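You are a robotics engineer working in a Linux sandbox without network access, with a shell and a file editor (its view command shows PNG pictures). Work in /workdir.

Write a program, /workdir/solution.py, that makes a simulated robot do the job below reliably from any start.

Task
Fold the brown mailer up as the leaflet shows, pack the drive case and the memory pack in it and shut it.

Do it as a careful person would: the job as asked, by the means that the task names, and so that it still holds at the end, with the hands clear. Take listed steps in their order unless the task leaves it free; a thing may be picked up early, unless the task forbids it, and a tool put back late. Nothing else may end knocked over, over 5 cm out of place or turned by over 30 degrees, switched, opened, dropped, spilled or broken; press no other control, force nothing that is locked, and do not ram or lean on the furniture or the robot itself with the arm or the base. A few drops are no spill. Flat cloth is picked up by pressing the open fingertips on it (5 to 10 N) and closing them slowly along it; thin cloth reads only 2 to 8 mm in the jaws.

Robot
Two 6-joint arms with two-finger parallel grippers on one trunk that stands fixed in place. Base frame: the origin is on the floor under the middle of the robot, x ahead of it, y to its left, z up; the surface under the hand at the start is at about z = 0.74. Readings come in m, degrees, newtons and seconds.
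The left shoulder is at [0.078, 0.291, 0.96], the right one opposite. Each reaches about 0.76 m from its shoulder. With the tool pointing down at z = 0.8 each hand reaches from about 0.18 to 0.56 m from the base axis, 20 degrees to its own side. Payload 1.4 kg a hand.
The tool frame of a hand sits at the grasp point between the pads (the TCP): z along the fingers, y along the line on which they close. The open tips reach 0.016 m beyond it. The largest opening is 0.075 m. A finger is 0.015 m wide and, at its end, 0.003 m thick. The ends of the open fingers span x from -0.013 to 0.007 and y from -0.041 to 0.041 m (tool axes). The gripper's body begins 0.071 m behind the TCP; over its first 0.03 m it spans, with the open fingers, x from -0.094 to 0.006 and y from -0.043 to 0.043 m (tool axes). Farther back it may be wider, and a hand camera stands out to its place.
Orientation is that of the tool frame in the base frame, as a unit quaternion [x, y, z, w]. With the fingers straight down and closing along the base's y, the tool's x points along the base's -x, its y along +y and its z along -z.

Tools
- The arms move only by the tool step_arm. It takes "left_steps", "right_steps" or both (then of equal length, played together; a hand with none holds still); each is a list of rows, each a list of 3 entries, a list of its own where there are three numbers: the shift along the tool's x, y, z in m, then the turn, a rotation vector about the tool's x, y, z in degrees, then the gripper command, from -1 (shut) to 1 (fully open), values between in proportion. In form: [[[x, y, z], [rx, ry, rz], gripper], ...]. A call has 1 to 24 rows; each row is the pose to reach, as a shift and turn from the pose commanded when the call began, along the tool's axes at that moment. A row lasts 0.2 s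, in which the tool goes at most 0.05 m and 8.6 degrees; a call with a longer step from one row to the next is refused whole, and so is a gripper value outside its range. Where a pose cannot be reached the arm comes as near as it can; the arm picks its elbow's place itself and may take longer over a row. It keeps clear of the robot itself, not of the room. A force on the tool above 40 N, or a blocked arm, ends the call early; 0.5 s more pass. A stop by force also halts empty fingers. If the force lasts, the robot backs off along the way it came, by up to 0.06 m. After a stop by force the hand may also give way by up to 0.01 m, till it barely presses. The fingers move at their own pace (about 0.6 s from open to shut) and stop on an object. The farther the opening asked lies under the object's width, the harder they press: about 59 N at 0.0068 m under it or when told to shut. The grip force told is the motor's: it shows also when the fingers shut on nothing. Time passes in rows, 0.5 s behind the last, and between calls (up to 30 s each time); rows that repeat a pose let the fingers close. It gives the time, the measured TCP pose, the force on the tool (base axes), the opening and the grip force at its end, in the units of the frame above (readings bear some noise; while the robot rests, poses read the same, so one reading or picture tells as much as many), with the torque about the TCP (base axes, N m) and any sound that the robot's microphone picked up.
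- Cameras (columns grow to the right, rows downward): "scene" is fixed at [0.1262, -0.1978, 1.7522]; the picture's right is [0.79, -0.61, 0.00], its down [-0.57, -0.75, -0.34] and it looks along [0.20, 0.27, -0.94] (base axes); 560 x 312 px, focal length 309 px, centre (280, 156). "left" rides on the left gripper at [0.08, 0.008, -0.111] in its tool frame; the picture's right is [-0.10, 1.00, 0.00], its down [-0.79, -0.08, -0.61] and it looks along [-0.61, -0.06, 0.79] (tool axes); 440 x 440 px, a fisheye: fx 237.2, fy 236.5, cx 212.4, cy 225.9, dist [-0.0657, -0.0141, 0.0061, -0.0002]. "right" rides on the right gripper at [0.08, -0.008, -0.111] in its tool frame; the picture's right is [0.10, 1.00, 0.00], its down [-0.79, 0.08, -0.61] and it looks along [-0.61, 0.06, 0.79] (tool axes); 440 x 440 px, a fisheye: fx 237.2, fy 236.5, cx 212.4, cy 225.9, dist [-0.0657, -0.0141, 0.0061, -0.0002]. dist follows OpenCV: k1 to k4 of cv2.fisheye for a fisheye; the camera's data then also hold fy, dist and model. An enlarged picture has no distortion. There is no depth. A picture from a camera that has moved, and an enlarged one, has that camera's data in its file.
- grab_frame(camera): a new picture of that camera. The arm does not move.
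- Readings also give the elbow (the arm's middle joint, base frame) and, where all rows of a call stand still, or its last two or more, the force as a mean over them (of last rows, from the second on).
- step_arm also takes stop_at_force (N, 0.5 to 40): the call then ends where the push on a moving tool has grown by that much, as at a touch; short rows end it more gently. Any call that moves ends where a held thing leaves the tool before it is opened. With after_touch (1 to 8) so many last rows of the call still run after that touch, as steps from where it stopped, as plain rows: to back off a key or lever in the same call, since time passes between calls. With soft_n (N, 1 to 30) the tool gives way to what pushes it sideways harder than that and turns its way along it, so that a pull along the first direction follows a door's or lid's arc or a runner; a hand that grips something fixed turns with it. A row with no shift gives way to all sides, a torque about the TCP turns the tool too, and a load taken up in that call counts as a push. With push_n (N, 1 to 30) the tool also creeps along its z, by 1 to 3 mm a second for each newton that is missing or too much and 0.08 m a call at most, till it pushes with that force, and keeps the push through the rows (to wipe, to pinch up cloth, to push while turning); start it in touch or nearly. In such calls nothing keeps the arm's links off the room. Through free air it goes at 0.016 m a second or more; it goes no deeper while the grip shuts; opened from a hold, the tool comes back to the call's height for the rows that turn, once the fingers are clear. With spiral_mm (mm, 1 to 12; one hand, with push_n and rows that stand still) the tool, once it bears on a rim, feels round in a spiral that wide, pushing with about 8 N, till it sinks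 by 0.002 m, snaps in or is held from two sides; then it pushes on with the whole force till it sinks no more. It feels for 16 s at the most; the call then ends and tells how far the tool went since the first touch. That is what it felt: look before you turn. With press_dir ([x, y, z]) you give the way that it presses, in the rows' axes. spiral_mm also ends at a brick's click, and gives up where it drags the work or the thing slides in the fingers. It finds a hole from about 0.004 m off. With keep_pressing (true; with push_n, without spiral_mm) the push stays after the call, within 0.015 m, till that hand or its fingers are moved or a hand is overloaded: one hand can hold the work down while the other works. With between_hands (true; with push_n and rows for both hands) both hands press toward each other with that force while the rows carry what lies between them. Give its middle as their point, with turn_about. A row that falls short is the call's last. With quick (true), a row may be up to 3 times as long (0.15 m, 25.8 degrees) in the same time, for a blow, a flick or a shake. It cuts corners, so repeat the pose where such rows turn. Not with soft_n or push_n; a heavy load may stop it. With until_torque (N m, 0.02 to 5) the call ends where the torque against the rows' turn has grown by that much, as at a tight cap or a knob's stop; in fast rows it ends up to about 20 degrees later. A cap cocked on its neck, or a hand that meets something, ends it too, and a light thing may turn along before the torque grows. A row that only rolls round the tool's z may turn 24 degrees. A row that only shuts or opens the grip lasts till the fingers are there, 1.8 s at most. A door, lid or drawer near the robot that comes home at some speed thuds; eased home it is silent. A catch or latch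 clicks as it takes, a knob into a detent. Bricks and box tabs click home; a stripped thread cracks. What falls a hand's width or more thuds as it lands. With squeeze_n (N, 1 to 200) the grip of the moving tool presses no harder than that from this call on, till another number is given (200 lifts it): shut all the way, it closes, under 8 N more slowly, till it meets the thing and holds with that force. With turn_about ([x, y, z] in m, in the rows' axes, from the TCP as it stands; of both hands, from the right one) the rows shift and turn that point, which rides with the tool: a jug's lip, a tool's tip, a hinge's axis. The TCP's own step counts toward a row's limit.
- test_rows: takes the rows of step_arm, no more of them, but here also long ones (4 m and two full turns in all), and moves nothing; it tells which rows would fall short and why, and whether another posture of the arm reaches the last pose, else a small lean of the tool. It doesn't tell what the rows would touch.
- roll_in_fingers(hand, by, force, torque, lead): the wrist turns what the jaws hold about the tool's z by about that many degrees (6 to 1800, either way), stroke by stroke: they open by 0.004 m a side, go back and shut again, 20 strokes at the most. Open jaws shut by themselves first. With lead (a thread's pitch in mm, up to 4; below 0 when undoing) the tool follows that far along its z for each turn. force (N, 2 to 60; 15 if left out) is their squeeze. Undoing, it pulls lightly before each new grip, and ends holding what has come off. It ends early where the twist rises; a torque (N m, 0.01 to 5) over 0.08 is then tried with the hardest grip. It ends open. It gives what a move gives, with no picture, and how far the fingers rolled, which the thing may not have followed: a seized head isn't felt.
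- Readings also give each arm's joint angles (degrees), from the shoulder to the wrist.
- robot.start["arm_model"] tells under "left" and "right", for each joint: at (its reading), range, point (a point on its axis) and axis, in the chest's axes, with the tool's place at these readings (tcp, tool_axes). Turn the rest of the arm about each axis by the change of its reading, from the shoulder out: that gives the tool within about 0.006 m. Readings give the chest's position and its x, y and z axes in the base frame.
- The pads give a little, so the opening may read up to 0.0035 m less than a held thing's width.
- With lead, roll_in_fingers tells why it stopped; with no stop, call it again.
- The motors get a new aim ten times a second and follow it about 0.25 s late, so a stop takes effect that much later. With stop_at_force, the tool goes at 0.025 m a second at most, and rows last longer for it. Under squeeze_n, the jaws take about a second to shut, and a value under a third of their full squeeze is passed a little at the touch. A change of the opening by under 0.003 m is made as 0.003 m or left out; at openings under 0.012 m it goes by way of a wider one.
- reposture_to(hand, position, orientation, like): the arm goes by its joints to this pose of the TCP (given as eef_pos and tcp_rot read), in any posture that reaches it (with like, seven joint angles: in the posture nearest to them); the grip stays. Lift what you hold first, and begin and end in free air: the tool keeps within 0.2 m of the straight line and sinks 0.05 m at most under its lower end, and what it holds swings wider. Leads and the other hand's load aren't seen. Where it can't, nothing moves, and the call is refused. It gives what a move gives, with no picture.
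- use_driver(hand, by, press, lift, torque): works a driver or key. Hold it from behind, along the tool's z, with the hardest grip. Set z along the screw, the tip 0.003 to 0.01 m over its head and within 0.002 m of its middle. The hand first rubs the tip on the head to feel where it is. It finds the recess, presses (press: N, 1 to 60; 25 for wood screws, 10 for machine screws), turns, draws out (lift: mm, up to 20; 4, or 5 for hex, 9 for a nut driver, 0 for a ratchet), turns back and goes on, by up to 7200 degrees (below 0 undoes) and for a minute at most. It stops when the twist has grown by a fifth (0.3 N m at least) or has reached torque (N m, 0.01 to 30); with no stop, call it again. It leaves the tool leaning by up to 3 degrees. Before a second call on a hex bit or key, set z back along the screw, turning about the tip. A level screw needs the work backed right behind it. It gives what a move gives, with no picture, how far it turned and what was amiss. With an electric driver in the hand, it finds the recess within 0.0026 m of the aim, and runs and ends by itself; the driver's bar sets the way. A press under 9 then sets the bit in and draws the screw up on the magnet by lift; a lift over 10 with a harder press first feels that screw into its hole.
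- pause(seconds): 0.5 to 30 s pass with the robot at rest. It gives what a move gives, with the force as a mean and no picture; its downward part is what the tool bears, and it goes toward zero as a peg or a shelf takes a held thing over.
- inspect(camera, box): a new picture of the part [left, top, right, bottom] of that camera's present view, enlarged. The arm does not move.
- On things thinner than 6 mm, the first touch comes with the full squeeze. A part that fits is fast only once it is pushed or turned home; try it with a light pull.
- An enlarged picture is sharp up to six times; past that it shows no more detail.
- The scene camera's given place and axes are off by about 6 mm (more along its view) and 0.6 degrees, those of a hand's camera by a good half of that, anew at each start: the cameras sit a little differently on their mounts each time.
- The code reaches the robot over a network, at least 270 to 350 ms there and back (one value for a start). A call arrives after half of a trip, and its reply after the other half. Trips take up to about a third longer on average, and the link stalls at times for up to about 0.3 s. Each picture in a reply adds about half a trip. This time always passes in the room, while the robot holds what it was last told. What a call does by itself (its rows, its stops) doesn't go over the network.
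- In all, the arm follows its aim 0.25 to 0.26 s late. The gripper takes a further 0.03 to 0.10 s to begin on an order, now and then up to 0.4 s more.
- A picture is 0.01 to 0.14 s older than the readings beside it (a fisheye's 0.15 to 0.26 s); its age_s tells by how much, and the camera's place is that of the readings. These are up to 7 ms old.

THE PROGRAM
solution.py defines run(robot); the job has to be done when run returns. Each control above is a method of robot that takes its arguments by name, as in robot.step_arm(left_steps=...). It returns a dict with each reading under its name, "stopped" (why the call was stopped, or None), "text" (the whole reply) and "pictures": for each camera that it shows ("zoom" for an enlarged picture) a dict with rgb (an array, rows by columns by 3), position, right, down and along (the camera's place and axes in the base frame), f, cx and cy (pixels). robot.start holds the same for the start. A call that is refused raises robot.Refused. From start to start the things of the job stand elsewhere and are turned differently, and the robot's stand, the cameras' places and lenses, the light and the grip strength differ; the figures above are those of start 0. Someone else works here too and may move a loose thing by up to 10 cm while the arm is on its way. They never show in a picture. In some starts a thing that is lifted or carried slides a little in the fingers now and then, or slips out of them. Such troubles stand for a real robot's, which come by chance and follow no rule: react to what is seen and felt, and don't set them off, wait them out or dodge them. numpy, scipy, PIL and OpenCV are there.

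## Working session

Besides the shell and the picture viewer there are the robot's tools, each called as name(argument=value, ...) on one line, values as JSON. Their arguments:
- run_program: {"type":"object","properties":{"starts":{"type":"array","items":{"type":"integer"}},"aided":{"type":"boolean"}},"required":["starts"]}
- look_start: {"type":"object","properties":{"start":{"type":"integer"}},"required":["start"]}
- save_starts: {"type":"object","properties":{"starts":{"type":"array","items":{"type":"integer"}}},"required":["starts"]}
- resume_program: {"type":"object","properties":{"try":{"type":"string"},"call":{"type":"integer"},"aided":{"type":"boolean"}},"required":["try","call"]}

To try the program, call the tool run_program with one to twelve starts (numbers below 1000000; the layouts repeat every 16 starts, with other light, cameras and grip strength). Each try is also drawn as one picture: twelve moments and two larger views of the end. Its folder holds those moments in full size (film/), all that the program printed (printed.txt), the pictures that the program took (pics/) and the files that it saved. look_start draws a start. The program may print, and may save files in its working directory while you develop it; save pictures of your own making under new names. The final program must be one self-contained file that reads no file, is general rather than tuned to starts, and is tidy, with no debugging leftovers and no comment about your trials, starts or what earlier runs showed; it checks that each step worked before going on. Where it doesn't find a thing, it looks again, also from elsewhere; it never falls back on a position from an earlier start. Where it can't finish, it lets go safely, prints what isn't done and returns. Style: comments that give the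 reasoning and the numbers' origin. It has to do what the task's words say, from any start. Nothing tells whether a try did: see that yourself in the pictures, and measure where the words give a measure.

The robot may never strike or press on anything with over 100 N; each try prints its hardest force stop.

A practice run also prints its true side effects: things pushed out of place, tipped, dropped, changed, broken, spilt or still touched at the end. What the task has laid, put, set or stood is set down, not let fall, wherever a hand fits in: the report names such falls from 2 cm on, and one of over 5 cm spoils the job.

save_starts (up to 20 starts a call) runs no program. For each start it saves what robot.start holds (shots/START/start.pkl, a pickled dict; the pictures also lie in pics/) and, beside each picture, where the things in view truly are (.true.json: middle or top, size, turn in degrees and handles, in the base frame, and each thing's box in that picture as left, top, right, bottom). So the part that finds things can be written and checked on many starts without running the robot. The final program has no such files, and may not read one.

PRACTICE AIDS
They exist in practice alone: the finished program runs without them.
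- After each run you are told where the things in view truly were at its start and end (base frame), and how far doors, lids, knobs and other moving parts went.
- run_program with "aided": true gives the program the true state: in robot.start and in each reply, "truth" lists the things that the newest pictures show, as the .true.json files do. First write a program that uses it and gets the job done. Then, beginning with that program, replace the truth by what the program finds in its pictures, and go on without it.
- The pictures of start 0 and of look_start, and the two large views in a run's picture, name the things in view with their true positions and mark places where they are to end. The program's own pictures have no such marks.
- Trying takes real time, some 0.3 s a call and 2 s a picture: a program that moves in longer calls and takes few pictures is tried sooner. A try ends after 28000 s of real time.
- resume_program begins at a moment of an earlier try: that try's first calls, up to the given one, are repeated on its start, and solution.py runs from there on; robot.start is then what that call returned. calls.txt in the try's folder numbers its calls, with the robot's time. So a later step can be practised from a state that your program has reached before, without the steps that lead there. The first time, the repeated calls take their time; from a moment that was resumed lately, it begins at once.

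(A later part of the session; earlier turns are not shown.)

View /tmp/m3.png

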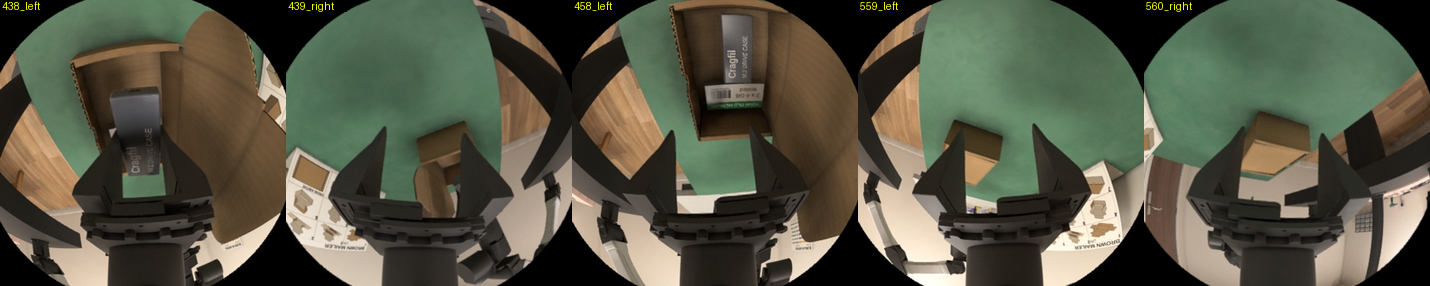

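run_program(starts=[173004,184013,195006,206015,217020,228029,239038,250047,261058,272069,283081,294086])

```text
start 173004: the program ran to its end; ended at 985 s after 502 calls; force stops 0; side effects: none; picture: runs/109_start173004/film.png
truly, at the start (base frame, m): brown mailer middle [0.459, -0.015, 0.741], turned -79.0 degrees; drive case middle [0.561, 0.254, 0.748], turned -173.0 degrees; brown mailer inside top [0.462, -0.014, 0.743], turned -79.0 degrees; memory pack middle [0.519, -0.301, 0.748], turned -61.0 degrees; brown mailer left inner wall middle [0.422, 0.173, 0.741], turned to 0.0 degrees (shut 90.0, open 0.0); brown mailer right front ear middle [0.398, -0.142, 0.741], turned to -0.0 degrees (shut 90.0, open 0.0); brown mailer right inner wall middle [0.495, -0.203, 0.741], turned to 0.0 degrees (shut 90.0, open 0.0); brown mailer left wall top middle [0.429, 0.14, 0.741], turned to 0.0 degrees (shut 90.0, open 0.0)
truly, at the end (base frame, m): brown mailer middle [0.433, -0.001, 0.741], turned -88.0 degrees; brown mailer right wall top middle [0.435, -0.092, 0.802], turned to 91.8 degrees (shut 90.0, open 0.0); brown mailer right outer wall middle [0.435, -0.095, 0.772], turned to 89.6 degrees (shut 90.0, open 0.0); brown mailer right inner wall middle [0.435, -0.088, 0.772], turned to 87.6 degrees (shut 90.0, open 0.0); brown mailer right lid wing middle [0.436, -0.083, 0.778], turned to 90.6 degrees (shut 90.0, open 0.0); brown mailer left wall top middle [0.43, 0.089, 0.802], turned to 93.6 degrees (shut 90.0, open 0.0); brown mailer left outer wall middle [0.43, 0.092, 0.772], turned to 89.6 degrees (shut 90.0, open 0.0); brown mailer left inner wall middle [0.43, 0.085, 0.772], turned to 85.7 degrees (shut 90.0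, open 0.0); brown mailer left lid wing middle [0.431, 0.08, 0.778], turned to 90.6 degrees (shut 90.0, open 0.0); brown mailer lid middle [0.433, -0.001, 0.8], turned to 91.2 degrees (shut 90.0, open 0.0); brown mailer back wall middle [0.486, 0.0, 0.772], turned to 91.2 degrees (shut 90.0, open 0.0); brown mailer tuck flap middle [0.381, -0.003, 0.771], turned to 88.4 degrees (shut 90.0, open 0.0); brown mailer front wall middle [0.378, -0.003, 0.772], turned to 89.2 degrees (shut 90.0, open 0.0); mailer leaflet middle [0.886, -0.057, 0.873], turned -90.0 degrees
truly, parts that move: brown mailer left inner wall turns from 90 (shut) to 0 (open) degrees: 0 at the start, 0 to 108.8 on the way, 85.7 at the end; brown mailer right front ear turns from 90 (shut) to 0 (open) degrees: -0 at the start, -21.7 to 139.9 on the way, 89.5 at the end; brown mailer right inner wall turns from 90 (shut) to 0 (open) degrees: 0 at the start, 0 to 110.6 on the way, 87.6 at the end; brown mailer left wall top turns from 90 (shut) to 0 (open) degrees: 0 at the start, 0 to 98.3 on the way, 93.6 at the end; brown mailer right wall top turns from 90 (shut) to 0 (open) degrees: 0 at the start, 0 to 100 on the way, 91.8 at the end; brown mailer right outer wall turns from 90 (shut) to 0 (open) degrees: -0 at the start, -0 to 90.4 on the way, 89.6 at the end; brown mailer left front ear turns from 90 (shut) to 0 (open) degrees: -0 at the start, -21.7 to 142.7 on the way, 89.5 at the end; brown mailer left outer wall turns from 90 (shut) to 0 (open) degrees: -0 at the start, -0.1 to 90.5 on the way, 89.6 at the end
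Trouble in folding the right ears in: an ear did not stay folded.
The mailer is folded, packed and shut.

start 184013: the program ran to its end; ended at 925 s after 472 calls; force stops 0; side effects: none; picture: runs/109_start184013/film.png
truly, at the start (base frame, m): brown mailer middle [0.335, 0.01, 0.741], turned -63.0 degrees; drive case middle [0.351, 0.369, 0.748], turned 11.0 degrees; brown mailer inside top [0.339, 0.012, 0.743], turned -63.0 degrees; memory pack middle [0.344, -0.303, 0.748], turned 70.0 degrees; brown mailer left back ear middle [0.359, 0.149, 0.741], turned to 0.0 degrees (shut 90.0, open 0.0); brown mailer left lid wing middle [0.439, 0.178, 0.741], turned to 0.0 degrees (shut 90.0, open 0.0); brown mailer left wall top middle [0.265, 0.151, 0.741], turned to 0.0 degrees (shut 90.0, open 0.0); brown mailer left outer wall middle [0.28, 0.121, 0.741], turned to -0.0 degrees (shut 90.0, open 0.0); brown mailer left inner wall middle [0.25, 0.181, 0.741], turned to 0.0 degrees (shut 90.0, open 0.0); brown mailer back wall middle [0.411, 0.048, 0.741], turned to -0.0 degrees (shut 90.0, open 0.0); brown mailer lid middle [0.485, 0.085, 0.741], turned to -0.0 degrees (shut 90.0, open 0.0); brown mailer front wall middle [0.26, -0.028, 0.741], turned to 0.0 degrees (shut 90.0, open 0.0); brown mailer right front ear middle [0.312, -0.129, 0.741], turned to -0.0 degrees (shut 90.0, open 0.0); brown mailer tuck flap middle [0.556, 0.12, 0.741], turned to -0.0 degrees (shut 90.0, open 0.0); brown mailer left front ear middle [0.21, 0.074, 0.741], turned to -0.0 degrees (shut 90.0, open 0.0); brown mailer right outer wall middle [0.391, -0.101, 0.741], turned to -0.0 degrees (shut 90.0, open 0.0)
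truly, at the end (base frame, m): brown mailer right wall top middle [0.429, -0.09, 0.802], turned to 91.0 degrees (shut 90.0, open 0.0); brown mailer right outer wall middle [0.429, -0.093, 0.772], turned to 89.6 degrees (shut 90.0, open 0.0); brown mailer right lid wing middle [0.429, -0.082, 0.778], turned to 90.1 degrees (shut 90.0, open 0.0); brown mailer left wall top middle [0.423, 0.09, 0.802], turned to 92.9 degrees (shut 90.0, open 0.0); brown mailer left outer wall middle [0.423, 0.094, 0.772], turned to 89.6 degrees (shut 90.0, open 0.0); brown mailer left inner wall middle [0.423, 0.086, 0.772], turned to 86.4 degrees (shut 90.0, open 0.0); brown mailer left lid wing middle [0.424, 0.082, 0.778], turned to 91.4 degrees (shut 90.0, open 0.0); brown mailer lid middle [0.426, 0.0, 0.8], turned to 91.3 degrees (shut 90.0, open 0.0); brown mailer back wall middle [0.479, 0.002, 0.772], turned to 91.2 degrees (shut 90.0, open 0.0); brown mailer tuck flap middle [0.374, -0.002, 0.771], turned to 88.3 degrees (shut 90.0, open 0.0); brown mailer front wall middle [0.371, -0.002, 0.772], turned to 89.2 degrees (shut 90.0, open 0.0); mailer leaflet middle [0.732, 0.103, 0.873], turned -91.0 degrees
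truly, parts that move: brown mailer left back ear turns from 90 (shut) to 0 (open) degrees: 0 at the start, -25.7 to 142 on the way, 89.5 at the end; brown mailer left lid wing turns from 90 (shut) to 0 (open) degrees: 0 at the start, 0 to 153.9 on the way, 91.4 at the end; brown mailer left wall top turns from 90 (shut) to 0 (open) degrees: 0 at the start, 0 to 98.7 on the way, 92.9 at the end; brown mailer left outer wall turns from 90 (shut) to 0 (open) degrees: -0 at the start, -0.1 to 90.4 on the way, 89.6 at the end; brown mailer left inner wall turns from 90 (shut) to 0 (open) degrees: 0 at the start, 0 to 107.2 on the way, 86.4 at the end; brown mailer back wall turns from 90 (shut) to 0 (open) degrees: -0 at the start, -0.1 to 147 on the way, 91.2 at the end; brown mailer lid turns from 90 (shut) to 0 (open) degrees: -0 at the start, -2 to 91.4 on the way, 91.3 at the end; brown mailer front wall turns from 90 (shut) to 0 (open) degrees: 0 at the start, 0 to 145 on the way, 89.2 at the end
The mailer is folded, packed and shut.

start 195006: the program ran to its end; ended at 943 s after 471 calls; force stops 0; side effects: none; picture: runs/109_start195006/film.png
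truly, at the start (base frame, m): brown mailer middle [0.34, -0.059, 0.741], turned -136.0 degrees; drive case middle [0.331, 0.363, 0.748], turned 44.0 degrees; brown mailer inside top [0.343, -0.061, 0.743], turned -136.0 degrees; memory pack middle [0.355, -0.35, 0.748], turned 66.0 degrees; brown mailer left front ear middle [0.365, 0.08, 0.741], turned to -0.0 degrees (shut 90.0, open 0.0); brown mailer front wall middle [0.282, 0.002, 0.741], turned to 0.0 degrees (shut 90.0, open 0.0); brown mailer right back ear middle [0.316, -0.197, 0.741], turned to 0.0 degrees (shut 90.0, open 0.0); brown mailer right outer wall middle [0.251, -0.145, 0.741], turned to -0.0 degrees (shut 90.0, open 0.0); brown mailer right wall top middle [0.227, -0.168, 0.741], turned to 0.0 degrees (shut 90.0, open 0.0); brown mailer left outer wall middle [0.43, 0.027, 0.741], turned to -0.0 degrees (shut 90.0, open 0.0); brown mailer left wall top middle [0.454, 0.051, 0.741], turned to 0.0 degrees (shut 90.0, open 0.0); brown mailer right inner wall middle [0.203, -0.191, 0.741], turned to 0.0 degrees (shut 90.0, open 0.0); brown mailer back wall middle [0.399, -0.12, 0.741], turned to -0.0 degrees (shut 90.0, open 0.0); brown mailer left inner wall middle [0.478, 0.074, 0.741], turned to 0.0 degrees (shut 90.0, open 0.0); brown mailer right lid wing middle [0.381, -0.252, 0.741], turned to 0.0 degrees (shut 90.0, open 0.0); brown mailer right front ear middle [0.201, -0.078, 0.741], turned to -0.0 degrees (shut 90.0, open 0.0)
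truly, at the end (base frame, m): brown mailer right wall top middle [0.426, -0.09, 0.802], turned to 92.0 degrees (shut 90.0, open 0.0); brown mailer right outer wall middle [0.426, -0.094, 0.772], turned to 89.6 degrees (shut 90.0, open 0.0); brown mailer right lid wing middle [0.427, -0.083, 0.778], turned to 89.0 degrees (shut 90.0, open 0.0); brown mailer right inner wall middle [0.426, -0.087, 0.772], turned to 87.3 degrees (shut 90.0, open 0.0); brown mailer left wall top middle [0.421, 0.09, 0.802], turned to 92.8 degrees (shut 90.0, open 0.0); brown mailer left outer wall middle [0.42, 0.093, 0.772], turned to 89.6 degrees (shut 90.0, open 0.0); brown mailer left inner wall middle [0.421, 0.086, 0.772], turned to 86.5 degrees (shut 90.0, open 0.0); brown mailer left lid wing middle [0.422, 0.082, 0.778], turned to 89.0 degrees (shut 90.0, open 0.0); brown mailer lid middle [0.424, 0.0, 0.8], turned to 91.3 degrees (shut 90.0, open 0.0); brown mailer back wall middle [0.477, 0.001, 0.772], turned to 91.2 degrees (shut 90.0, open 0.0); brown mailer tuck flap middle [0.372, -0.002, 0.771], turned to 88.3 degrees (shut 90.0, open 0.0); brown mailer front wall middle [0.369, -0.002, 0.772], turned to 89.2 degrees (shut 90.0, open 0.0); mailer leaflet middle [0.727, -0.068, 0.873], turned -92.0 degrees
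truly, parts that move: brown mailer left front ear turns from 90 (shut) to 0 (open) degrees: -0 at the start, -24.6 to 141.1 on the way, 89.5 at the end; brown mailer front wall turns from 90 (shut) to 0 (open) degrees: 0 at the start, 0 to 145.2 on the way, 89.2 at the end; brown mailer right back ear turns from 90 (shut) to 0 (open) degrees: 0 at the start, -25.3 to 144.2 on the way, 89.5 at the end; brown mailer right outer wall turns from 90 (shut) to 0 (open) degrees: -0 at the start, -0 to 90.4 on the way, 89.6 at the end; brown mailer right wall top turns from 90 (shut) to 0 (open) degrees: 0 at the start, 0 to 98.9 on the way, 92 at the end; brown mailer left outer wall turns from 90 (shut) to 0 (open) degrees: -0 at the start, -0.1 to 90.4 on the way, 89.6 at the end; brown mailer left wall top turns from 90 (shut) to 0 (open) degrees: 0 at the start, 0 to 97.7 on the way, 92.8 at the end; brown mailer right inner wall turns from 90 (shut) to 0 (open) degrees: 0 at the start, 0 to 109.9 on the way, 87.3 at the end
The mailer is folded, packed and shut.

start 206015: the program ran to its end; ended at 978 s after 486 calls; force stops 0; side effects: none; picture: runs/109_start206015/film.png
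truly, at the start (base frame, m): brown mailer middle [0.358, -0.137, 0.741], turned -48.0 degrees; drive case middle [0.315, 0.313, 0.748], turned -173.0 degrees; brown mailer inside top [0.361, -0.134, 0.743], turned -48.0 degrees; memory pack middle [0.293, -0.359, 0.748], turned 133.0 degrees; brown mailer left inner wall middle [0.23, 0.005, 0.741], turned to 0.0 degrees (shut 90.0, open 0.0); brown mailer left wall top middle [0.252, -0.02, 0.741], turned to 0.0 degrees (shut 90.0, open 0.0); brown mailer left outer wall middle [0.275, -0.045, 0.741], turned to -0.0 degrees (shut 90.0, open 0.0); brown mailer left back ear middle [0.344, 0.003, 0.741], turned to 0.0 degrees (shut 90.0, open 0.0); brown mailer front wall middle [0.295, -0.193, 0.741], turned to 0.0 degrees (shut 90.0, open 0.0); brown mailer right front ear middle [0.372, -0.277, 0.741], turned to -0.0 degrees (shut 90.0, open 0.0); brown mailer left front ear middle [0.22, -0.108, 0.741], turned to -0.0 degrees (shut 90.0, open 0.0); brown mailer left lid wing middle [0.413, 0.053, 0.741], turned to 0.0 degrees (shut 90.0, open 0.0); brown mailer right outer wall middle [0.441, -0.229, 0.741], turned to -0.0 degrees (shut 90.0, open 0.0); brown mailer right wall top middle [0.463, -0.255, 0.741], turned to 0.0 degrees (shut 90.0, open 0.0); brown mailer back wall middle [0.421, -0.081, 0.741], turned to -0.0 degrees (shut 90.0, open 0.0); brown mailer right inner wall middle [0.485, -0.279, 0.741], turned to 0.0 degrees (shut 90.0, open 0.0)
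truly, at the end (base frame, m): brown mailer right wall top middle [0.429, -0.089, 0.802], turned to 91.9 degrees (shut 90.0, open 0.0); brown mailer right outer wall middle [0.43, -0.092, 0.772], turned to 89.6 degrees (shut 90.0, open 0.0); brown mailer right lid wing middle [0.43, -0.08, 0.778], turned to 89.7 degrees (shut 90.0, open 0.0); brown mailer right inner wall middle [0.429, -0.085, 0.772], turned to 87.5 degrees (shut 90.0, open 0.0); brown mailer left wall top middle [0.424, 0.092, 0.802], turned to 92.8 degrees (shut 90.0, open 0.0); brown mailer left outer wall middle [0.424, 0.095, 0.772], turned to 89.6 degrees (shut 90.0, open 0.0); brown mailer left inner wall middle [0.424, 0.088, 0.772], turned to 86.5 degrees (shut 90.0, open 0.0); brown mailer left lid wing middle [0.425, 0.083, 0.778], turned to 91.2 degrees (shut 90.0, open 0.0); brown mailer lid middle [0.427, 0.002, 0.8], turned to 91.3 degrees (shut 90.0, open 0.0); brown mailer back wall middle [0.48, 0.003, 0.772], turned to 91.2 degrees (shut 90.0, open 0.0); brown mailer tuck flap middle [0.375, 0.0, 0.771], turned to 88.3 degrees (shut 90.0, open 0.0); brown mailer front wall middle [0.372, 0.0, 0.772], turned to 89.2 degrees (shut 90.0, open 0.0); mailer leaflet middle [0.716, -0.112, 0.873], turned -99.0 degrees
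truly, parts that move: brown mailer left inner wall turns from 90 (shut) to 0 (open) degrees: 0 at the start, 0 to 109.3 on the way, 86.5 at the end; brown mailer left wall top turns from 90 (shut) to 0 (open) degrees: 0 at the start, 0 to 97.6 on the way, 92.8 at the end; brown mailer left outer wall turns from 90 (shut) to 0 (open) degrees: -0 at the start, -0.1 to 90.4 on the way, 89.6 at the end; brown mailer left back ear turns from 90 (shut) to 0 (open) degrees: 0 at the start, -23.7 to 139.5 on the way, 89.5 at the end; brown mailer front wall turns from 90 (shut) to 0 (open) degrees: 0 at the start, 0 to 145.6 on the way, 89.2 at the end; brown mailer right front ear turns from 90 (shut) to 0 (open) degrees: -0 at the start, -25.7 to 140.8 on the way, 89.5 at the end; brown mailer left front ear turns from 90 (shut) to 0 (open) degrees: -0 at the start, -25.7 to 141.3 on the way, 89.5 at the end; brown mailer left lid wing turns from 90 (shut) to 0 (open) degrees: 0 at the start, 0 to 153.6 on the way, 91.2 at the end
The mailer is folded, packed and shut.

start 217020: the program ran to its end; ended at 1081 s after 560 calls; force stops 1, the hardest at 40 N; side effects: none; picture: runs/109_start217020/film.png
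truly, at the start (base frame, m): brown mailer middle [0.459, -0.015, 0.741], turned -79.0 degrees; drive case middle [0.56, 0.254, 0.748], turned -172.0 degrees; brown mailer inside top [0.462, -0.014, 0.743], turned -79.0 degrees; memory pack middle [0.519, -0.3, 0.748], turned -61.0 degrees; brown mailer left inner wall middle [0.422, 0.173, 0.741], turned to 0.0 degrees (shut 90.0, open 0.0); brown mailer left wall top middle [0.429, 0.14, 0.741], turned to 0.0 degrees (shut 90.0, open 0.0); brown mailer right front ear middle [0.398, -0.142, 0.741], turned to -0.0 degrees (shut 90.0, open 0.0); brown mailer right inner wall middle [0.495, -0.202, 0.741], turned to 0.0 degrees (shut 90.0, open 0.0)
truly, at the end (base frame, m): brown mailer middle [0.435, 0.001, 0.741], turned -89.0 degrees; brown mailer right wall top middle [0.437, -0.089, 0.802], turned to 91.6 degrees (shut 90.0, open 0.0); brown mailer right outer wall middle [0.437, -0.092, 0.772], turned to 89.5 degrees (shut 90.0, open 0.0); brown mailer right inner wall middle [0.437, -0.085, 0.772], turned to 87.7 degrees (shut 90.0, open 0.0); brown mailer right lid wing middle [0.438, -0.081, 0.778], turned to 90.3 degrees (shut 90.0, open 0.0); brown mailer left wall top middle [0.433, 0.091, 0.802], turned to 93.6 degrees (shut 90.0, open 0.0); brown mailer left outer wall middle [0.433, 0.095, 0.772], turned to 89.6 degrees (shut 90.0, open 0.0); brown mailer left inner wall middle [0.433, 0.088, 0.772], turned to 85.7 degrees (shut 90.0, open 0.0); brown mailer left lid wing middle [0.434, 0.083, 0.778], turned to 90.9 degrees (shut 90.0, open 0.0); brown mailer lid middle [0.436, 0.001, 0.8], turned to 91.2 degrees (shut 90.0, open 0.0); brown mailer back wall middle [0.489, 0.002, 0.772], turned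 to 91.2 degrees (shut 90.0, open 0.0); brown mailer tuck flap middle [0.384, 0.0, 0.771], turned to 88.3 degrees (shut 90.0, open 0.0); brown mailer front wall middle [0.381, 0.0, 0.772], turned to 89.2 degrees (shut 90.0, open 0.0); mailer leaflet middle [0.886, -0.057, 0.873], turned -90.0 degrees
truly, parts that move: brown mailer left inner wall turns from 90 (shut) to 0 (open) degrees: 0 at the start, 0 to 109.5 on the way, 85.7 at the end; brown mailer left wall top turns from 90 (shut) to 0 (open) degrees: 0 at the start, 0 to 96 on the way, 93.6 at the end; brown mailer right front ear turns from 90 (shut) to 0 (open) degrees: -0 at the start, -23.5 to 141.3 on the way, 89.8 at the end; brown mailer right inner wall turns from 90 (shut) to 0 (open) degrees: 0 at the start, 0 to 111.1 on the way, 87.7 at the end; brown mailer right wall top turns from 90 (shut) to 0 (open) degrees: 0 at the start, 0 to 99.2 on the way, 91.6 at the end; brown mailer right outer wall turns from 90 (shut) to 0 (open) degrees: -0 at the start, -0 to 90.4 on the way, 89.5 at the end; brown mailer left front ear turns from 90 (shut) to 0 (open) degrees: -0 at the start, -23.5 to 141.6 on the way, 89.5 at the end; brown mailer left outer wall turns from 90 (shut) to 0 (open) degrees: -0 at the start, -0.1 to 90.4 on the way, 89.6 at the end
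Trouble in folding the right ears in: an ear did not stay folded.
Trouble in closing the right side: stopped in row 20 (right hand): the force on the tool passed its limit at 40 N (the readings are from after the stop); the commanded pose is now the measured one.
Trouble in packing the memory pack: the memory pack is not in the fingers.
The mailer is folded, packed and shut.

start 228029: the program ran to its end; ended at 942 s after 484 calls; force stops 0; side effects: none; picture: runs/109_start228029/film.png
truly, at the start (base frame, m): brown mailer middle [0.335, 0.01, 0.741], turned -63.0 degrees; drive case middle [0.351, 0.369, 0.748], turned 11.0 degrees; brown mailer inside top [0.339, 0.012, 0.743], turned -63.0 degrees; memory pack middle [0.344, -0.303, 0.748], turned 70.0 degrees; brown mailer right front ear middle [0.312, -0.129, 0.741], turned to -0.0 degrees (shut 90.0, open 0.0); brown mailer right outer wall middle [0.391, -0.101, 0.741], turned to -0.0 degrees (shut 90.0, open 0.0); brown mailer right wall top middle [0.406, -0.131, 0.741], turned to 0.0 degrees (shut 90.0, open 0.0); brown mailer front wall middle [0.26, -0.028, 0.741], turned to 0.0 degrees (shut 90.0, open 0.0); brown mailer right inner wall middle [0.421, -0.161, 0.741], turned to 0.0 degrees (shut 90.0, open 0.0); brown mailer right back ear middle [0.461, -0.055, 0.741], turned to 0.0 degrees (shut 90.0, open 0.0); brown mailer left wall top middle [0.265, 0.151, 0.741], turned to 0.0 degrees (shut 90.0, open 0.0); brown mailer left inner wall middle [0.25, 0.181, 0.741], turned to 0.0 degrees (shut 90.0, open 0.0); brown mailer left outer wall middle [0.28, 0.121, 0.741], turned to -0.0 degrees (shut 90.0, open 0.0); brown mailer left back ear middle [0.359, 0.149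, 0.741], turned to 0.0 degrees (shut 90.0, open 0.0); brown mailer back wall middle [0.411, 0.048, 0.741], turned to -0.0 degrees (shut 90.0, open 0.0); brown mailer left front ear middle [0.21, 0.074, 0.741], turned to -0.0 degrees (shut 90.0, open 0.0)
truly, at the end (base frame, m): brown mailer right wall top middle [0.424, -0.083, 0.802], turned to 92.9 degrees (shut 90.0, open 0.0); brown mailer right outer wall middle [0.424, -0.086, 0.772], turned to 89.6 degrees (shut 90.0, open 0.0); brown mailer left wall top middle [0.42, 0.098, 0.802], turned to 92.8 degrees (shut 90.0, open 0.0); brown mailer right lid wing middle [0.425, -0.074, 0.778], turned to 90.6 degrees (shut 90.0, open 0.0); brown mailer right inner wall middle [0.424, -0.079, 0.772], turned to 86.4 degrees (shut 90.0, open 0.0); brown mailer left outer wall middle [0.42, 0.101, 0.772], turned to 89.6 degrees (shut 90.0, open 0.0); brown mailer left inner wall middle [0.42, 0.094, 0.772], turned to 86.5 degrees (shut 90.0, open 0.0); brown mailer left lid wing middle [0.421, 0.089, 0.778], turned to 90.5 degrees (shut 90.0, open 0.0); brown mailer lid middle [0.422, 0.008, 0.8], turned to 91.3 degrees (shut 90.0, open 0.0); brown mailer back wall middle [0.475, 0.009, 0.772], turned to 91.1 degrees (shut 90.0, open 0.0); brown mailer tuck flap middle [0.371, 0.006, 0.771], turned to 88.2 degrees (shut 90.0, open 0.0); brown mailer front wall middle [0.368, 0.006, 0.772], turned to 89.3 degrees (shut 90.0, open 0.0); mailer leaflet middle [0.732, 0.102, 0.873], turned -91.0 degrees
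truly, parts that move: brown mailer right front ear turns from 90 (shut) to 0 (open) degrees: -0 at the start, -26.1 to 139.8 on the way, 89.5 at the end; brown mailer right outer wall turns from 90 (shut) to 0 (open) degrees: -0 at the start, -0 to 90.4 on the way, 89.6 at the end; brown mailer right wall top turns from 90 (shut) to 0 (open) degrees: 0 at the start, -0.1 to 99.9 on the way, 92.9 at the end; brown mailer front wall turns from 90 (shut) to 0 (open) degrees: 0 at the start, 0 to 145.8 on the way, 89.3 at the end; brown mailer right inner wall turns from 90 (shut) to 0 (open) degrees: 0 at the start, -0.1 to 108.8 on the way, 86.4 at the end; brown mailer right back ear turns from 90 (shut) to 0 (open) degrees: 0 at the start, -26.1 to 142.8 on the way, 89.5 at the end; brown mailer left wall top turns from 90 (shut) to 0 (open) degrees: 0 at the start, 0 to 98.3 on the way, 92.8 at the end; brown mailer left inner wall turns from 90 (shut) to 0 (open) degrees: 0 at the start, 0 to 110.4 on the way, 86.5 at the end
The mailer is folded, packed and shut.

start 239038: the program ran to its end; ended at 963 s after 488 calls; force stops 0; side effects: none; picture: runs/109_start239038/film.png
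truly, at the start (base frame, m): brown mailer middle [0.34, -0.059, 0.741], turned -136.0 degrees; drive case middle [0.331, 0.363, 0.748], turned 44.0 degrees; brown mailer inside top [0.343, -0.061, 0.743], turned -136.0 degrees; memory pack middle [0.355, -0.35, 0.748], turned 66.0 degrees; brown mailer left front ear middle [0.365, 0.08, 0.741], turned to -0.0 degrees (shut 90.0, open 0.0); brown mailer front wall middle [0.282, 0.002, 0.741], turned to 0.0 degrees (shut 90.0, open 0.0); brown mailer left outer wall middle [0.43, 0.027, 0.741], turned to -0.0 degrees (shut 90.0, open 0.0); brown mailer left wall top middle [0.454, 0.051, 0.741], turned to 0.0 degrees (shut 90.0, open 0.0); brown mailer left inner wall middle [0.478, 0.074, 0.741], turned to 0.0 degrees (shut 90.0, open 0.0); brown mailer right front ear middle [0.201, -0.078, 0.741], turned to -0.0 degrees (shut 90.0, open 0.0); brown mailer left back ear middle [0.48, -0.04, 0.741], turned to 0.0 degrees (shut 90.0, open 0.0); brown mailer back wall middle [0.399, -0.12, 0.741], turned to -0.0 degrees (shut 90.0, open 0.0); brown mailer right outer wall middle [0.251, -0.145, 0.741], turned to -0.0 degrees (shut 90.0, open 0.0); brown mailer right lid wing middle [0.381, -0.252, 0.741], turned to 0.0 degrees (shut 90.0, open 0.0); brown mailer right wall top middle [0.227, -0.168, 0.741], turned to 0.0 degrees (shut 90.0, open 0.0); brown mailer right back ear middle [0.316, -0.197, 0.741], turned to 0.0 degrees (shut 90.0, open 0.0)
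truly, at the end (base frame, m): brown mailer right wall top middle [0.43, -0.091, 0.802], turned to 91.8 degrees (shut 90.0, open 0.0); brown mailer right outer wall middle [0.43, -0.094, 0.772], turned to 89.5 degrees (shut 90.0, open 0.0); brown mailer right lid wing middle [0.431, -0.082, 0.778], turned to 91.3 degrees (shut 90.0, open 0.0); brown mailer left wall top middle [0.428, 0.089, 0.802], turned to 93.1 degrees (shut 90.0, open 0.0); brown mailer left outer wall middle [0.428, 0.093, 0.772], turned to 89.6 degrees (shut 90.0, open 0.0); brown mailer left inner wall middle [0.428, 0.086, 0.772], turned to 86.2 degrees (shut 90.0, open 0.0); brown mailer left lid wing middle [0.429, 0.081, 0.778], turned to 90.9 degrees (shut 90.0, open 0.0); brown mailer lid middle [0.429, -0.001, 0.8], turned to 91.3 degrees (shut 90.0, open 0.0); brown mailer back wall middle [0.482, 0.0, 0.772], turned to 91.2 degrees (shut 90.0, open 0.0); brown mailer tuck flap middle [0.377, -0.001, 0.771], turned to 88.3 degrees (shut 90.0, open 0.0); brown mailer front wall middle [0.374, -0.001, 0.772], turned to 89.2 degrees (shut 90.0, open 0.0); mailer leaflet middle [0.727, -0.068, 0.873], turned -92.0 degrees
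truly, parts that move: brown mailer left front ear turns from 90 (shut) to 0 (open) degrees: -0 at the start, -24.4 to 142.6 on the way, 89.5 at the end; brown mailer front wall turns from 90 (shut) to 0 (open) degrees: 0 at the start, 0 to 145.1 on the way, 89.2 at the end; brown mailer left outer wall turns from 90 (shut) to 0 (open) degrees: -0 at the start, -0.1 to 90.5 on the way, 89.6 at the end; brown mailer left wall top turns from 90 (shut) to 0 (open) degrees: 0 at the start, 0 to 98.6 on the way, 93.1 at the end; brown mailer left inner wall turns from 90 (shut) to 0 (open) degrees: 0 at the start, 0 to 108.4 on the way, 86.2 at the end; brown mailer right front ear turns from 90 (shut) to 0 (open) degrees: -0 at the start, -24.4 to 140.3 on the way, 89.5 at the end; brown mailer left back ear turns from 90 (shut) to 0 (open) degrees: 0 at the start, -21.6 to 144.3 on the way, 89.5 at the end; brown mailer back wall turns from 90 (shut) to 0 (open) degrees: -0 at the start, -0.1 to 145.5 on the way, 91.2 at the end
The mailer is folded, packed and shut.

start 250047: the program ran to its end; ended at 993 s after 498 calls; force stops 0; side effects: none; picture: runs/109_start250047/film.png
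truly, at the start (base frame, m): brown mailer middle [0.358, -0.137, 0.741], turned -48.0 degrees; drive case middle [0.315, 0.313, 0.748], turned -173.0 degrees; brown mailer inside top [0.361, -0.135, 0.743], turned -48.0 degrees; memory pack middle [0.293, -0.359, 0.748], turned 133.0 degrees; brown mailer left inner wall middle [0.23, 0.005, 0.741], turned to 0.0 degrees (shut 90.0, open 0.0); brown mailer front wall middle [0.295, -0.193, 0.741], turned to 0.0 degrees (shut 90.0, open 0.0); brown mailer left wall top middle [0.252, -0.02, 0.741], turned to 0.0 degrees (shut 90.0, open 0.0); brown mailer right front ear middle [0.372, -0.277, 0.741], turned to -0.0 degrees (shut 90.0, open 0.0); brown mailer left back ear middle [0.344, 0.003, 0.741], turned to 0.0 degrees (shut 90.0, open 0.0); brown mailer left outer wall middle [0.275, -0.045, 0.741], turned to -0.0 degrees (shut 90.0, open 0.0); brown mailer right outer wall middle [0.44, -0.23, 0.741], turned to -0.0 degrees (shut 90.0, open 0.0); brown mailer left lid wing middle [0.413, 0.052, 0.741], turned to 0.0 degrees (shut 90.0, open 0.0); brown mailer right wall top middle [0.463, -0.255, 0.741], turned to 0.0 degrees (shut 90.0, open 0.0); brown mailer left front ear middle [0.22, -0.108, 0.741], turned to -0.0 degrees (shut 90.0, open 0.0); brown mailer right inner wall middle [0.485, -0.28, 0.741], turned to 0.0 degrees (shut 90.0, open 0.0); brown mailer back wall middle [0.421, -0.081, 0.741], turned to -0.0 degrees (shut 90.0, open 0.0)
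truly, at the end (base frame, m): brown mailer right wall top middle [0.431, -0.089, 0.802], turned to 91.7 degrees (shut 90.0, open 0.0); brown mailer right outer wall middle [0.431, -0.092, 0.772], turned to 89.6 degrees (shut 90.0, open 0.0); brown mailer right lid wing middle [0.431, -0.08, 0.778], turned to 90.1 degrees (shut 90.0, open 0.0); brown mailer right inner wall middle [0.43, -0.085, 0.772], turned to 87.6 degrees (shut 90.0, open 0.0); brown mailer left wall top middle [0.426, 0.092, 0.802], turned to 93.0 degrees (shut 90.0, open 0.0); brown mailer left outer wall middle [0.425, 0.095, 0.772], turned to 89.6 degrees (shut 90.0, open 0.0); brown mailer left inner wall middle [0.426, 0.088, 0.772], turned to 86.4 degrees (shut 90.0, open 0.0); brown mailer left lid wing middle [0.427, 0.083, 0.778], turned to 90.5 degrees (shut 90.0, open 0.0); brown mailer lid middle [0.428, 0.002, 0.8], turned to 91.3 degrees (shut 90.0, open 0.0); brown mailer back wall middle [0.481, 0.003, 0.772], turned to 91.2 degrees (shut 90.0, open 0.0); brown mailer tuck flap middle [0.377, 0.0, 0.771], turned to 88.3 degrees (shut 90.0, open 0.0); brown mailer front wall middle [0.374, 0.0, 0.772], turned to 89.2 degrees (shut 90.0, open 0.0); mailer leaflet middle [0.715, -0.113, 0.873], turned -100.0 degrees
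truly, parts that move: brown mailer left inner wall turns from 90 (shut) to 0 (open) degrees: 0 at the start, 0 to 109.3 on the way, 86.4 at the end; brown mailer front wall turns from 90 (shut) to 0 (open) degrees: 0 at the start, 0 to 145.3 on the way, 89.2 at the end; brown mailer left wall top turns from 90 (shut) to 0 (open) degrees: 0 at the start, 0 to 98.1 on the way, 93 at the end; brown mailer right front ear turns from 90 (shut) to 0 (open) degrees: -0 at the start, -24.9 to 142.2 on the way, 89.5 at the end; brown mailer left back ear turns from 90 (shut) to 0 (open) degrees: 0 at the start, -24 to 144.3 on the way, 89.5 at the end; brown mailer left outer wall turns from 90 (shut) to 0 (open) degrees: -0 at the start, -0.1 to 90.4 on the way, 89.6 at the end; brown mailer right outer wall turns from 90 (shut) to 0 (open) degrees: -0 at the start, -0 to 90.4 on the way, 89.6 at the end; brown mailer left lid wing turns from 90 (shut) to 0 (open) degrees: 0 at the start, 0 to 152.6 on the way, 90.5 at the end
The mailer is folded, packed and shut.

start 261058: the program ran to its end; ended at 1037 s after 511 calls; force stops 0; side effects: none; picture: runs/109_start261058/film.png
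truly, at the start (base frame, m): brown mailer middle [0.499, -0.13, 0.741], turned 33.0 degrees; drive case middle [0.515, 0.312, 0.748], turned -113.0 degrees; brown mailer inside top [0.497, -0.127, 0.743], turned 33.0 degrees; memory pack middle [0.518, -0.355, 0.748], turned -94.0 degrees; brown mailer left inner wall middle [0.34, -0.235, 0.741], turned to 0.0 degrees (shut 90.0, open 0.0); brown mailer left wall top middle [0.367, -0.217, 0.741], turned to 0.0 degrees (shut 90.0, open 0.0); brown mailer left front ear middle [0.45, -0.262, 0.741], turned to -0.0 degrees (shut 90.0, open 0.0); brown mailer left outer wall middle [0.396, -0.198, 0.741], turned to -0.0 degrees (shut 90.0, open 0.0); brown mailer tuck flap middle [0.363, 0.076, 0.741], turned to -0.0 degrees (shut 90.0, open 0.0)
truly, at the end (base frame, m): brown mailer right wall top middle [0.425, -0.095, 0.802], turned to 91.7 degrees (shut 90.0, open 0.0); brown mailer right outer wall middle [0.425, -0.098, 0.772], turned to 89.5 degrees (shut 90.0, open 0.0); brown mailer right lid wing middle [0.426, -0.087, 0.778], turned to 89.2 degrees (shut 90.0, open 0.0); brown mailer right inner wall middle [0.425, -0.091, 0.772], turned to 87.6 degrees (shut 90.0, open 0.0); brown mailer left wall top middle [0.423, 0.085, 0.802], turned to 93.6 degrees (shut 90.0, open 0.0); brown mailer left outer wall middle [0.423, 0.089, 0.772], turned to 89.6 degrees (shut 90.0, open 0.0); brown mailer left inner wall middle [0.423, 0.082, 0.772], turned to 85.7 degrees (shut 90.0, open 0.0); brown mailer left lid wing middle [0.424, 0.077, 0.778], turned to 90.8 degrees (shut 90.0, open 0.0); brown mailer lid middle [0.424, -0.005, 0.8], turned to 91.3 degrees (shut 90.0, open 0.0); brown mailer back wall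 middle [0.477, -0.004, 0.772], turned to 91.1 degrees (shut 90.0, open 0.0); brown mailer tuck flap middle [0.373, -0.005, 0.771], turned to 88.2 degrees (shut 90.0, open 0.0); brown mailer front wall middle [0.37, -0.005, 0.772], turned to 89.3 degrees (shut 90.0, open 0.0); mailer leaflet middle [0.856, -0.046, 0.873], turned -90.0 degrees
truly, parts that move: brown mailer left inner wall turns from 90 (shut) to 0 (open) degrees: 0 at the start, 0 to 110.4 on the way, 85.7 at the end; brown mailer left wall top turns from 90 (shut) to 0 (open) degrees: 0 at the start, 0 to 97.8 on the way, 93.6 at the end; brown mailer left front ear turns from 90 (shut) to 0 (open) degrees: -0 at the start, -21.8 to 138.6 on the way, 89.5 at the end; brown mailer left outer wall turns from 90 (shut) to 0 (open) degrees: -0 at the start, -0.1 to 90.4 on the way, 89.6 at the end; brown mailer tuck flap turns from 90 (shut) to 0 (open) degrees: -0 at the start, -1.1 to 126.4 on the way, 88.2 at the end; brown mailer left back ear turns from 90 (shut) to 0 (open) degrees: 0 at the start, -25.8 to 144.9 on the way, 89.5 at the end; brown mailer front wall turns from 90 (shut) to 0 (open) degrees: 0 at the start, 0 to 144.2 on the way, 89.3 at the end; brown mailer lid turns from 90 (shut) to 0 (open) degrees: -0 at the start, -2.3 to 91.4 on the way, 91.3 at the end
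The mailer is folded, packed and shut.

start 272069: the program ran to its end; ended at 977 s after 508 calls; force stops 0; side effects: none; picture: runs/109_start272069/film.png
truly, at the start (base frame, m): brown mailer middle [0.444, -0.136, 0.741], turned -117.0 degrees; drive case middle [0.498, 0.332, 0.748], turned -114.0 degrees; brown mailer inside top [0.448, -0.137, 0.743], turned -117.0 degrees; memory pack middle [0.502, -0.405, 0.748], turned 39.0 degrees; brown mailer right inner wall middle [0.356, -0.305, 0.741], turned to 0.0 degrees (shut 90.0, open 0.0); brown mailer right wall top middle [0.371, -0.276, 0.741], turned to 0.0 degrees (shut 90.0, open 0.0); brown mailer right outer wall middle [0.387, -0.246, 0.741], turned to -0.0 degrees (shut 90.0, open 0.0); brown mailer right front ear middle [0.318, -0.198, 0.741], turned to -0.0 degrees (shut 90.0, open 0.0); brown mailer right back ear middle [0.465, -0.275, 0.741], turned to 0.0 degrees (shut 90.0, open 0.0)
truly, at the end (base frame, m): brown mailer right wall top middle [0.437, -0.091, 0.802], turned to 91.5 degrees (shut 90.0, open 0.0); brown mailer right outer wall middle [0.437, -0.095, 0.772], turned to 89.6 degrees (shut 90.0, open 0.0); brown mailer right inner wall middle [0.437, -0.087, 0.772], turned to 87.8 degrees (shut 90.0, open 0.0); brown mailer right lid wing middle [0.438, -0.083, 0.778], turned to 90.9 degrees (shut 90.0, open 0.0); brown mailer left wall top middle [0.432, 0.089, 0.802], turned to 93.6 degrees (shut 90.0, open 0.0); brown mailer left outer wall middle [0.432, 0.092, 0.772], turned to 89.6 degrees (shut 90.0, open 0.0); brown mailer left inner wall middle [0.432, 0.085, 0.772], turned to 85.7 degrees (shut 90.0, open 0.0); brown mailer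 left lid wing middle [0.433, 0.081, 0.778], turned to 90.5 degrees (shut 90.0, open 0.0); brown mailer lid middle [0.435, -0.001, 0.8], turned to 91.3 degrees (shut 90.0, open 0.0); brown mailer back wall middle [0.488, 0.001, 0.772], turned to 91.2 degrees (shut 90.0, open 0.0); brown mailer tuck flap middle [0.383, -0.003, 0.771], turned to 88.3 degrees (shut 90.0, open 0.0); brown mailer front wall middle [0.38, -0.003, 0.772], turned to 89.2 degrees (shut 90.0, open 0.0); mailer leaflet middle [0.874, -0.073, 0.873], turned -87.0 degrees
truly, parts that move: brown mailer right inner wall turns from 90 (shut) to 0 (open) degrees: 0 at the start, 0 to 105.4 on the way, 87.8 at the end; brown mailer right wall top turns from 90 (shut) to 0 (open) degrees: 0 at the start, 0 to 99.8 on the way, 91.5 at the end; brown mailer right outer wall turns from 90 (shut) to 0 (open) degrees: -0 at the start, -0 to 90.5 on the way, 89.6 at the end; brown mailer right front ear turns from 90 (shut) to 0 (open) degrees: -0 at the start, -22.8 to 144 on the way, 89.5 at the end; brown mailer right back ear turns from 90 (shut) to 0 (open) degrees: 0 at the start, -24.6 to 136.8 on the way, 89.5 at the end; brown mailer right lid wing turns from 90 (shut) to 0 (open) degrees: 0 at the start, 0 to 152.8 on the way, 90.9 at the end; brown mailer front wall turns from 90 (shut) to 0 (open) degrees: 0 at the start, 0 to 144.6 on the way, 89.2 at the end; brown mailer back wall turns from 90 (shut) to 0 (open) degrees: -0 at the start, -0.1 to 146.7 on the way, 91.2 at the end
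Trouble in creasing the front and back wall: left hand out of reach, approached as far as the arm can: row 10 (row 10: the arm would meet the other arm; short by 0.022 m and 3.0 degrees).
The mailer is folded, packed and shut.

start 283081: the program ran to its end; ended at 1010 s after 495 calls; force stops 0; side effects: none; picture: runs/109_start283081/film.png
truly, at the start (base frame, m): brown mailer middle [0.341, -0.098, 0.741], turned -129.0 degrees; drive case middle [0.426, 0.233, 0.748], turned 14.0 degrees; brown mailer inside top [0.344, -0.101, 0.743], turned -129.0 degrees; memory pack middle [0.328, -0.467, 0.748], turned -17.0 degrees; brown mailer left front ear middle [0.348, 0.042, 0.741], turned to -0.0 degrees (shut 90.0, open 0.0); brown mailer front wall middle [0.276, -0.045, 0.741], turned to 0.0 degrees (shut 90.0, open 0.0); brown mailer left outer wall middle [0.419, -0.002, 0.741], turned to -0.0 degrees (shut 90.0, open 0.0); brown mailer right back ear middle [0.333, -0.239, 0.741], turned to 0.0 degrees (shut 90.0, open 0.0); brown mailer right lid wing middle [0.405, -0.286, 0.741], turned to 0.0 degrees (shut 90.0, open 0.0); brown mailer left wall top middle [0.441, 0.024, 0.741], turned to 0.0 degrees (shut 90.0, open 0.0); brown mailer right inner wall middle [0.22, -0.246, 0.741], turned to 0.0 degrees (shut 90.0, open 0.0); brown mailer right wall top middle [0.241, -0.221, 0.741], turned to 0.0 degrees (shut 90.0, open 0.0); brown mailer right outer wall middle [0.262, -0.194, 0.741], turned to -0.0 degrees (shut 90.0, open 0.0); brown mailer right front ear middle [0.204, -0.134, 0.741], turned to -0.0 degrees (shut 90.0, open 0.0); brown mailer left inner wall middle [0.462, 0.049, 0.741], turned to 0.0 degrees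 (shut 90.0, open 0.0); brown mailer back wall middle [0.406, -0.152, 0.741], turned to -0.0 degrees (shut 90.0, open 0.0)
truly, at the end (base frame, m): brown mailer right wall top middle [0.433, -0.096, 0.802], turned to 92.0 degrees (shut 90.0, open 0.0); brown mailer right outer wall middle [0.433, -0.1, 0.772], turned to 89.6 degrees (shut 90.0, open 0.0); brown mailer right lid wing middle [0.434, -0.088, 0.778], turned to 89.3 degrees (shut 90.0, open 0.0); brown mailer left wall top middle [0.431, 0.084, 0.802], turned to 91.9 degrees (shut 90.0, open 0.0); brown mailer left outer wall middle [0.431, 0.087, 0.772], turned to 89.6 degrees (shut 90.0, open 0.0); brown mailer left inner wall middle [0.431, 0.08, 0.772], turned to 87.4 degrees (shut 90.0, open 0.0); brown mailer lid middle [0.432, -0.006, 0.8], turned to 91.2 degrees (shut 90.0, open 0.0); brown mailer back wall middle [0.485, -0.005, 0.772], turned to 91.2 degrees (shut 90.0, open 0.0); mailer leaflet middle [0.723, -0.141, 0.873], turned -98.0 degrees; brown mailer tuck flap middle [0.381, -0.007, 0.771], turned to 88.4 degrees (shut 90.0, open 0.0); brown mailer front wall middle [0.378, -0.007, 0.772], turned to 89.2 degrees (shut 90.0, open 0.0)
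truly, parts that move: brown mailer left front ear turns from 90 (shut) to 0 (open) degrees: -0 at the start, -24.6 to 142.6 on the way, 89.5 at the end; brown mailer front wall turns from 90 (shut) to 0 (open) degrees: 0 at the start, 0 to 145.2 on the way, 89.2 at the end; brown mailer left outer wall turns from 90 (shut) to 0 (open) degrees: -0 at the start, -0.1 to 90.5 on the way, 89.6 at the end; brown mailer right back ear turns from 90 (shut) to 0 (open) degrees: 0 at the start, -25.9 to 137.3 on the way, 89.5 at the end; brown mailer right lid wing turns from 90 (shut) to 0 (open) degrees: 0 at the start, 0 to 150.9 on the way, 89.3 at the end; brown mailer left wall top turns from 90 (shut) to 0 (open) degrees: 0 at the start, 0 to 98.2 on the way, 91.9 at the end; brown mailer right inner wall turns from 90 (shut) to 0 (open) degrees: 0 at the start, -0.1 to 111.1 on the way, 87.3 at the end; brown mailer right wall top turns from 90 (shut) to 0 (open) degrees: 0 at the start, 0 to 99.8 on the way, 92 at the end
The mailer is folded, packed and shut.

start 294086: the program ran to its end; ended at 928 s after 461 calls; force stops 0; side effects: none; picture: runs/109_start294086/film.png
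truly, at the start (base frame, m): brown mailer middle [0.401, -0.096, 0.741], turned -101.0 degrees; drive case middle [0.413, 0.238, 0.748], turned 92.0 degrees; brown mailer inside top [0.405, -0.097, 0.743], turned -101.0 degrees; memory pack middle [0.429, -0.375, 0.748], turned -172.0 degrees; brown mailer left front ear middle [0.34, 0.031, 0.741], turned to -0.0 degrees (shut 90.0, open 0.0); brown mailer front wall middle [0.318, -0.081, 0.741], turned to 0.0 degrees (shut 90.0, open 0.0); brown mailer left outer wall middle [0.424, 0.026, 0.741], turned to -0.0 degrees (shut 90.0, open 0.0); brown mailer left wall top middle [0.43, 0.059, 0.741], turned to 0.0 degrees (shut 90.0, open 0.0); brown mailer left inner wall middle [0.436, 0.092, 0.741], turned to 0.0 degrees (shut 90.0, open 0.0); brown mailer left back ear middle [0.504, 0.0, 0.741], turned to 0.0 degrees (shut 90.0, open 0.0); brown mailer right front ear middle [0.298, -0.193, 0.741], turned to -0.0 degrees (shut 90.0, open 0.0); brown mailer back wall middle [0.484, -0.112, 0.741], turned to -0.0 degrees (shut 90.0, open 0.0); brown mailer right outer wall middle [0.378, -0.218, 0.741], turned to -0.0 degrees (shut 90.0, open 0.0); brown mailer right inner wall middle [0.366, -0.284, 0.741], turned to 0.0 degrees (shut 90.0, open 0.0); brown mailer left lid wing middle [0.585, -0.025, 0.741], turned to 0.0 degrees (shut 90.0, open 0.0); brown mailer right wall top middle [0.372, -0.251, 0.741], turned to 0.0 degrees (shut 90.0, open 0.0)
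truly, at the end (base frame, m): brown mailer right wall top middle [0.428, -0.089, 0.802], turned to 91.5 degrees (shut 90.0, open 0.0); brown mailer right outer wall middle [0.428, -0.092, 0.772], turned to 89.6 degrees (shut 90.0, open 0.0); brown mailer right lid wing middle [0.429, -0.08, 0.778], turned to 90.5 degrees (shut 90.0, open 0.0); brown mailer left wall top middle [0.423, 0.092, 0.802], turned to 93.6 degrees (shut 90.0, open 0.0); brown mailer left outer wall middle [0.423, 0.095, 0.772], turned to 89.6 degrees (shut 90.0, open 0.0); brown mailer left inner wall middle [0.423, 0.088, 0.772], turned to 85.7 degrees (shut 90.0, open 0.0); brown mailer left lid wing middle [0.424, 0.083, 0.778], turned to 90.6 degrees (shut 90.0, open 0.0); brown mailer lid middle [0.426, 0.002, 0.8], turned to 91.3 degrees (shut 90.0, open 0.0); brown mailer back wall middle [0.479, 0.003, 0.772], turned to 91.2 degrees (shut 90.0, open 0.0); brown mailer tuck flap middle [0.374, 0.0, 0.771], turned to 88.3 degrees (shut 90.0, open 0.0); brown mailer front wall middle [0.371, 0.0, 0.772], turned to 89.2 degrees (shut 90.0, open 0.0); mailer leaflet middle [0.797, -0.062, 0.873], turned -91.0 degrees
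truly, parts that move: brown mailer left front ear turns from 90 (shut) to 0 (open) degrees: -0 at the start, -20 to 139.1 on the way, 89.5 at the end; brown mailer front wall turns from 90 (shut) to 0 (open) degrees: 0 at the start, 0 to 143.6 on the way, 89.2 at the end; brown mailer left outer wall turns from 90 (shut) to 0 (open) degrees: -0 at the start, -0.1 to 90.4 on the way, 89.6 at the end; brown mailer left wall top turns from 90 (shut) to 0 (open) degrees: 0 at the start, 0 to 96.2 on the way, 93.6 at the end; brown mailer left inner wall turns from 90 (shut) to 0 (open) degrees: 0 at the start, 0 to 111.7 on the way, 85.7 at the end; brown mailer left back ear turns from 90 (shut) to 0 (open) degrees: 0 at the start, -24.4 to 140.7 on the way, 89.5 at the end; brown mailer right front ear turns from 90 (shut) to 0 (open) degrees: -0 at the start, -20 to 141.5 on the way, 89.5 at the end; brown mailer back wall turns from 90 (shut) to 0 (open) degrees: -0 at the start, -0.1 to 146.5 on the way, 91.2 at the end
The mailer is folded, packed and shut.
```

```bash
cd /workdir; python3 dev/packed.py 109 /tmp/m4.png; grep -n -i "stop\|force" runs/109_start217020/calls.txt | head -5 | cut -c1-200; head -3 runs/109_start217020/calls.txt | cut -c1-200; ls runs/109_start217020/pics/*.png | xargs -n1 basename | sort -n | tr '\n' ' ' | sed 's/.png//g'
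```

```text
1 1.3 s step_arm
2 1.6 s grab_frame
3 5.4 s step_arm
000_left 000_right 000_scene 002_scene 004_left 007_left 009_left 012_left 014_left 017_left 019_left 023_right 026_right 028_right 031_right 033_right 036_right 038_right 042_left 043_zoom 044_scene 048_right 049_zoom 050_scene 052_scene 053_scene 055_right 073_left 095_zoom 096_left 098_right 103_zoom 104_left 105_right 110_zoom 111_left 112_right 115_zoom 116_left 117_right 123_zoom 124_left 125_right 136_zoom 137_left 138_right 147_zoom 148_left 149_right 158_zoom 159_left 160_right 164_zoom 165_left 166_right 183_zoom 184_left 185_right 191_zoom 192_left 193_right 209_zoom 210_left 211_right 215_zoom 216_left 217_right 221_zoom 222_left 223_right 229_zoom 230_left 231_right 236_zoom 237_left 238_right 242_zoom 243_left 244_right 248_zoom 249_left 250_right 269_zoom 270_left 271_right 274_zoom 275_left 276_right 282_zoom 283_left 284_right 291_zoom 292_left 293_right 299_zoom 300_left 301_right 304_zoom 305_left 306_right 311_zoom 312_left 313_right 319_zoom 320_left 321_right 335_zoom 336_left 337_right 342_zoom 343_left 344_right 347_zoom 348_left 349_right 355_zoom 356_left 357_right 360_zoom 361_left 362_right 405_zoom 406_left 407_right 409_right 425_zoom 426_left 427_right 428_left 430_scene 432_left 435_right 437_right 447_zoom 448_left 449_right 472_zoom 473_left 474_right 475_right 479_left 490_zoom 491_left 492_right 511_zoom 512_left 513_right 514_left 518_zoom 519_left 520_right 526_zoom 527_left 528_right 543_zoom 544_left 545_right 549_zoom 550_left 551_right 566_zoom 567_left 568_right 581_zoom 582_left 583_right 594_zoom 595_left 596_right 611_zoom 612_left 613_right 
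```

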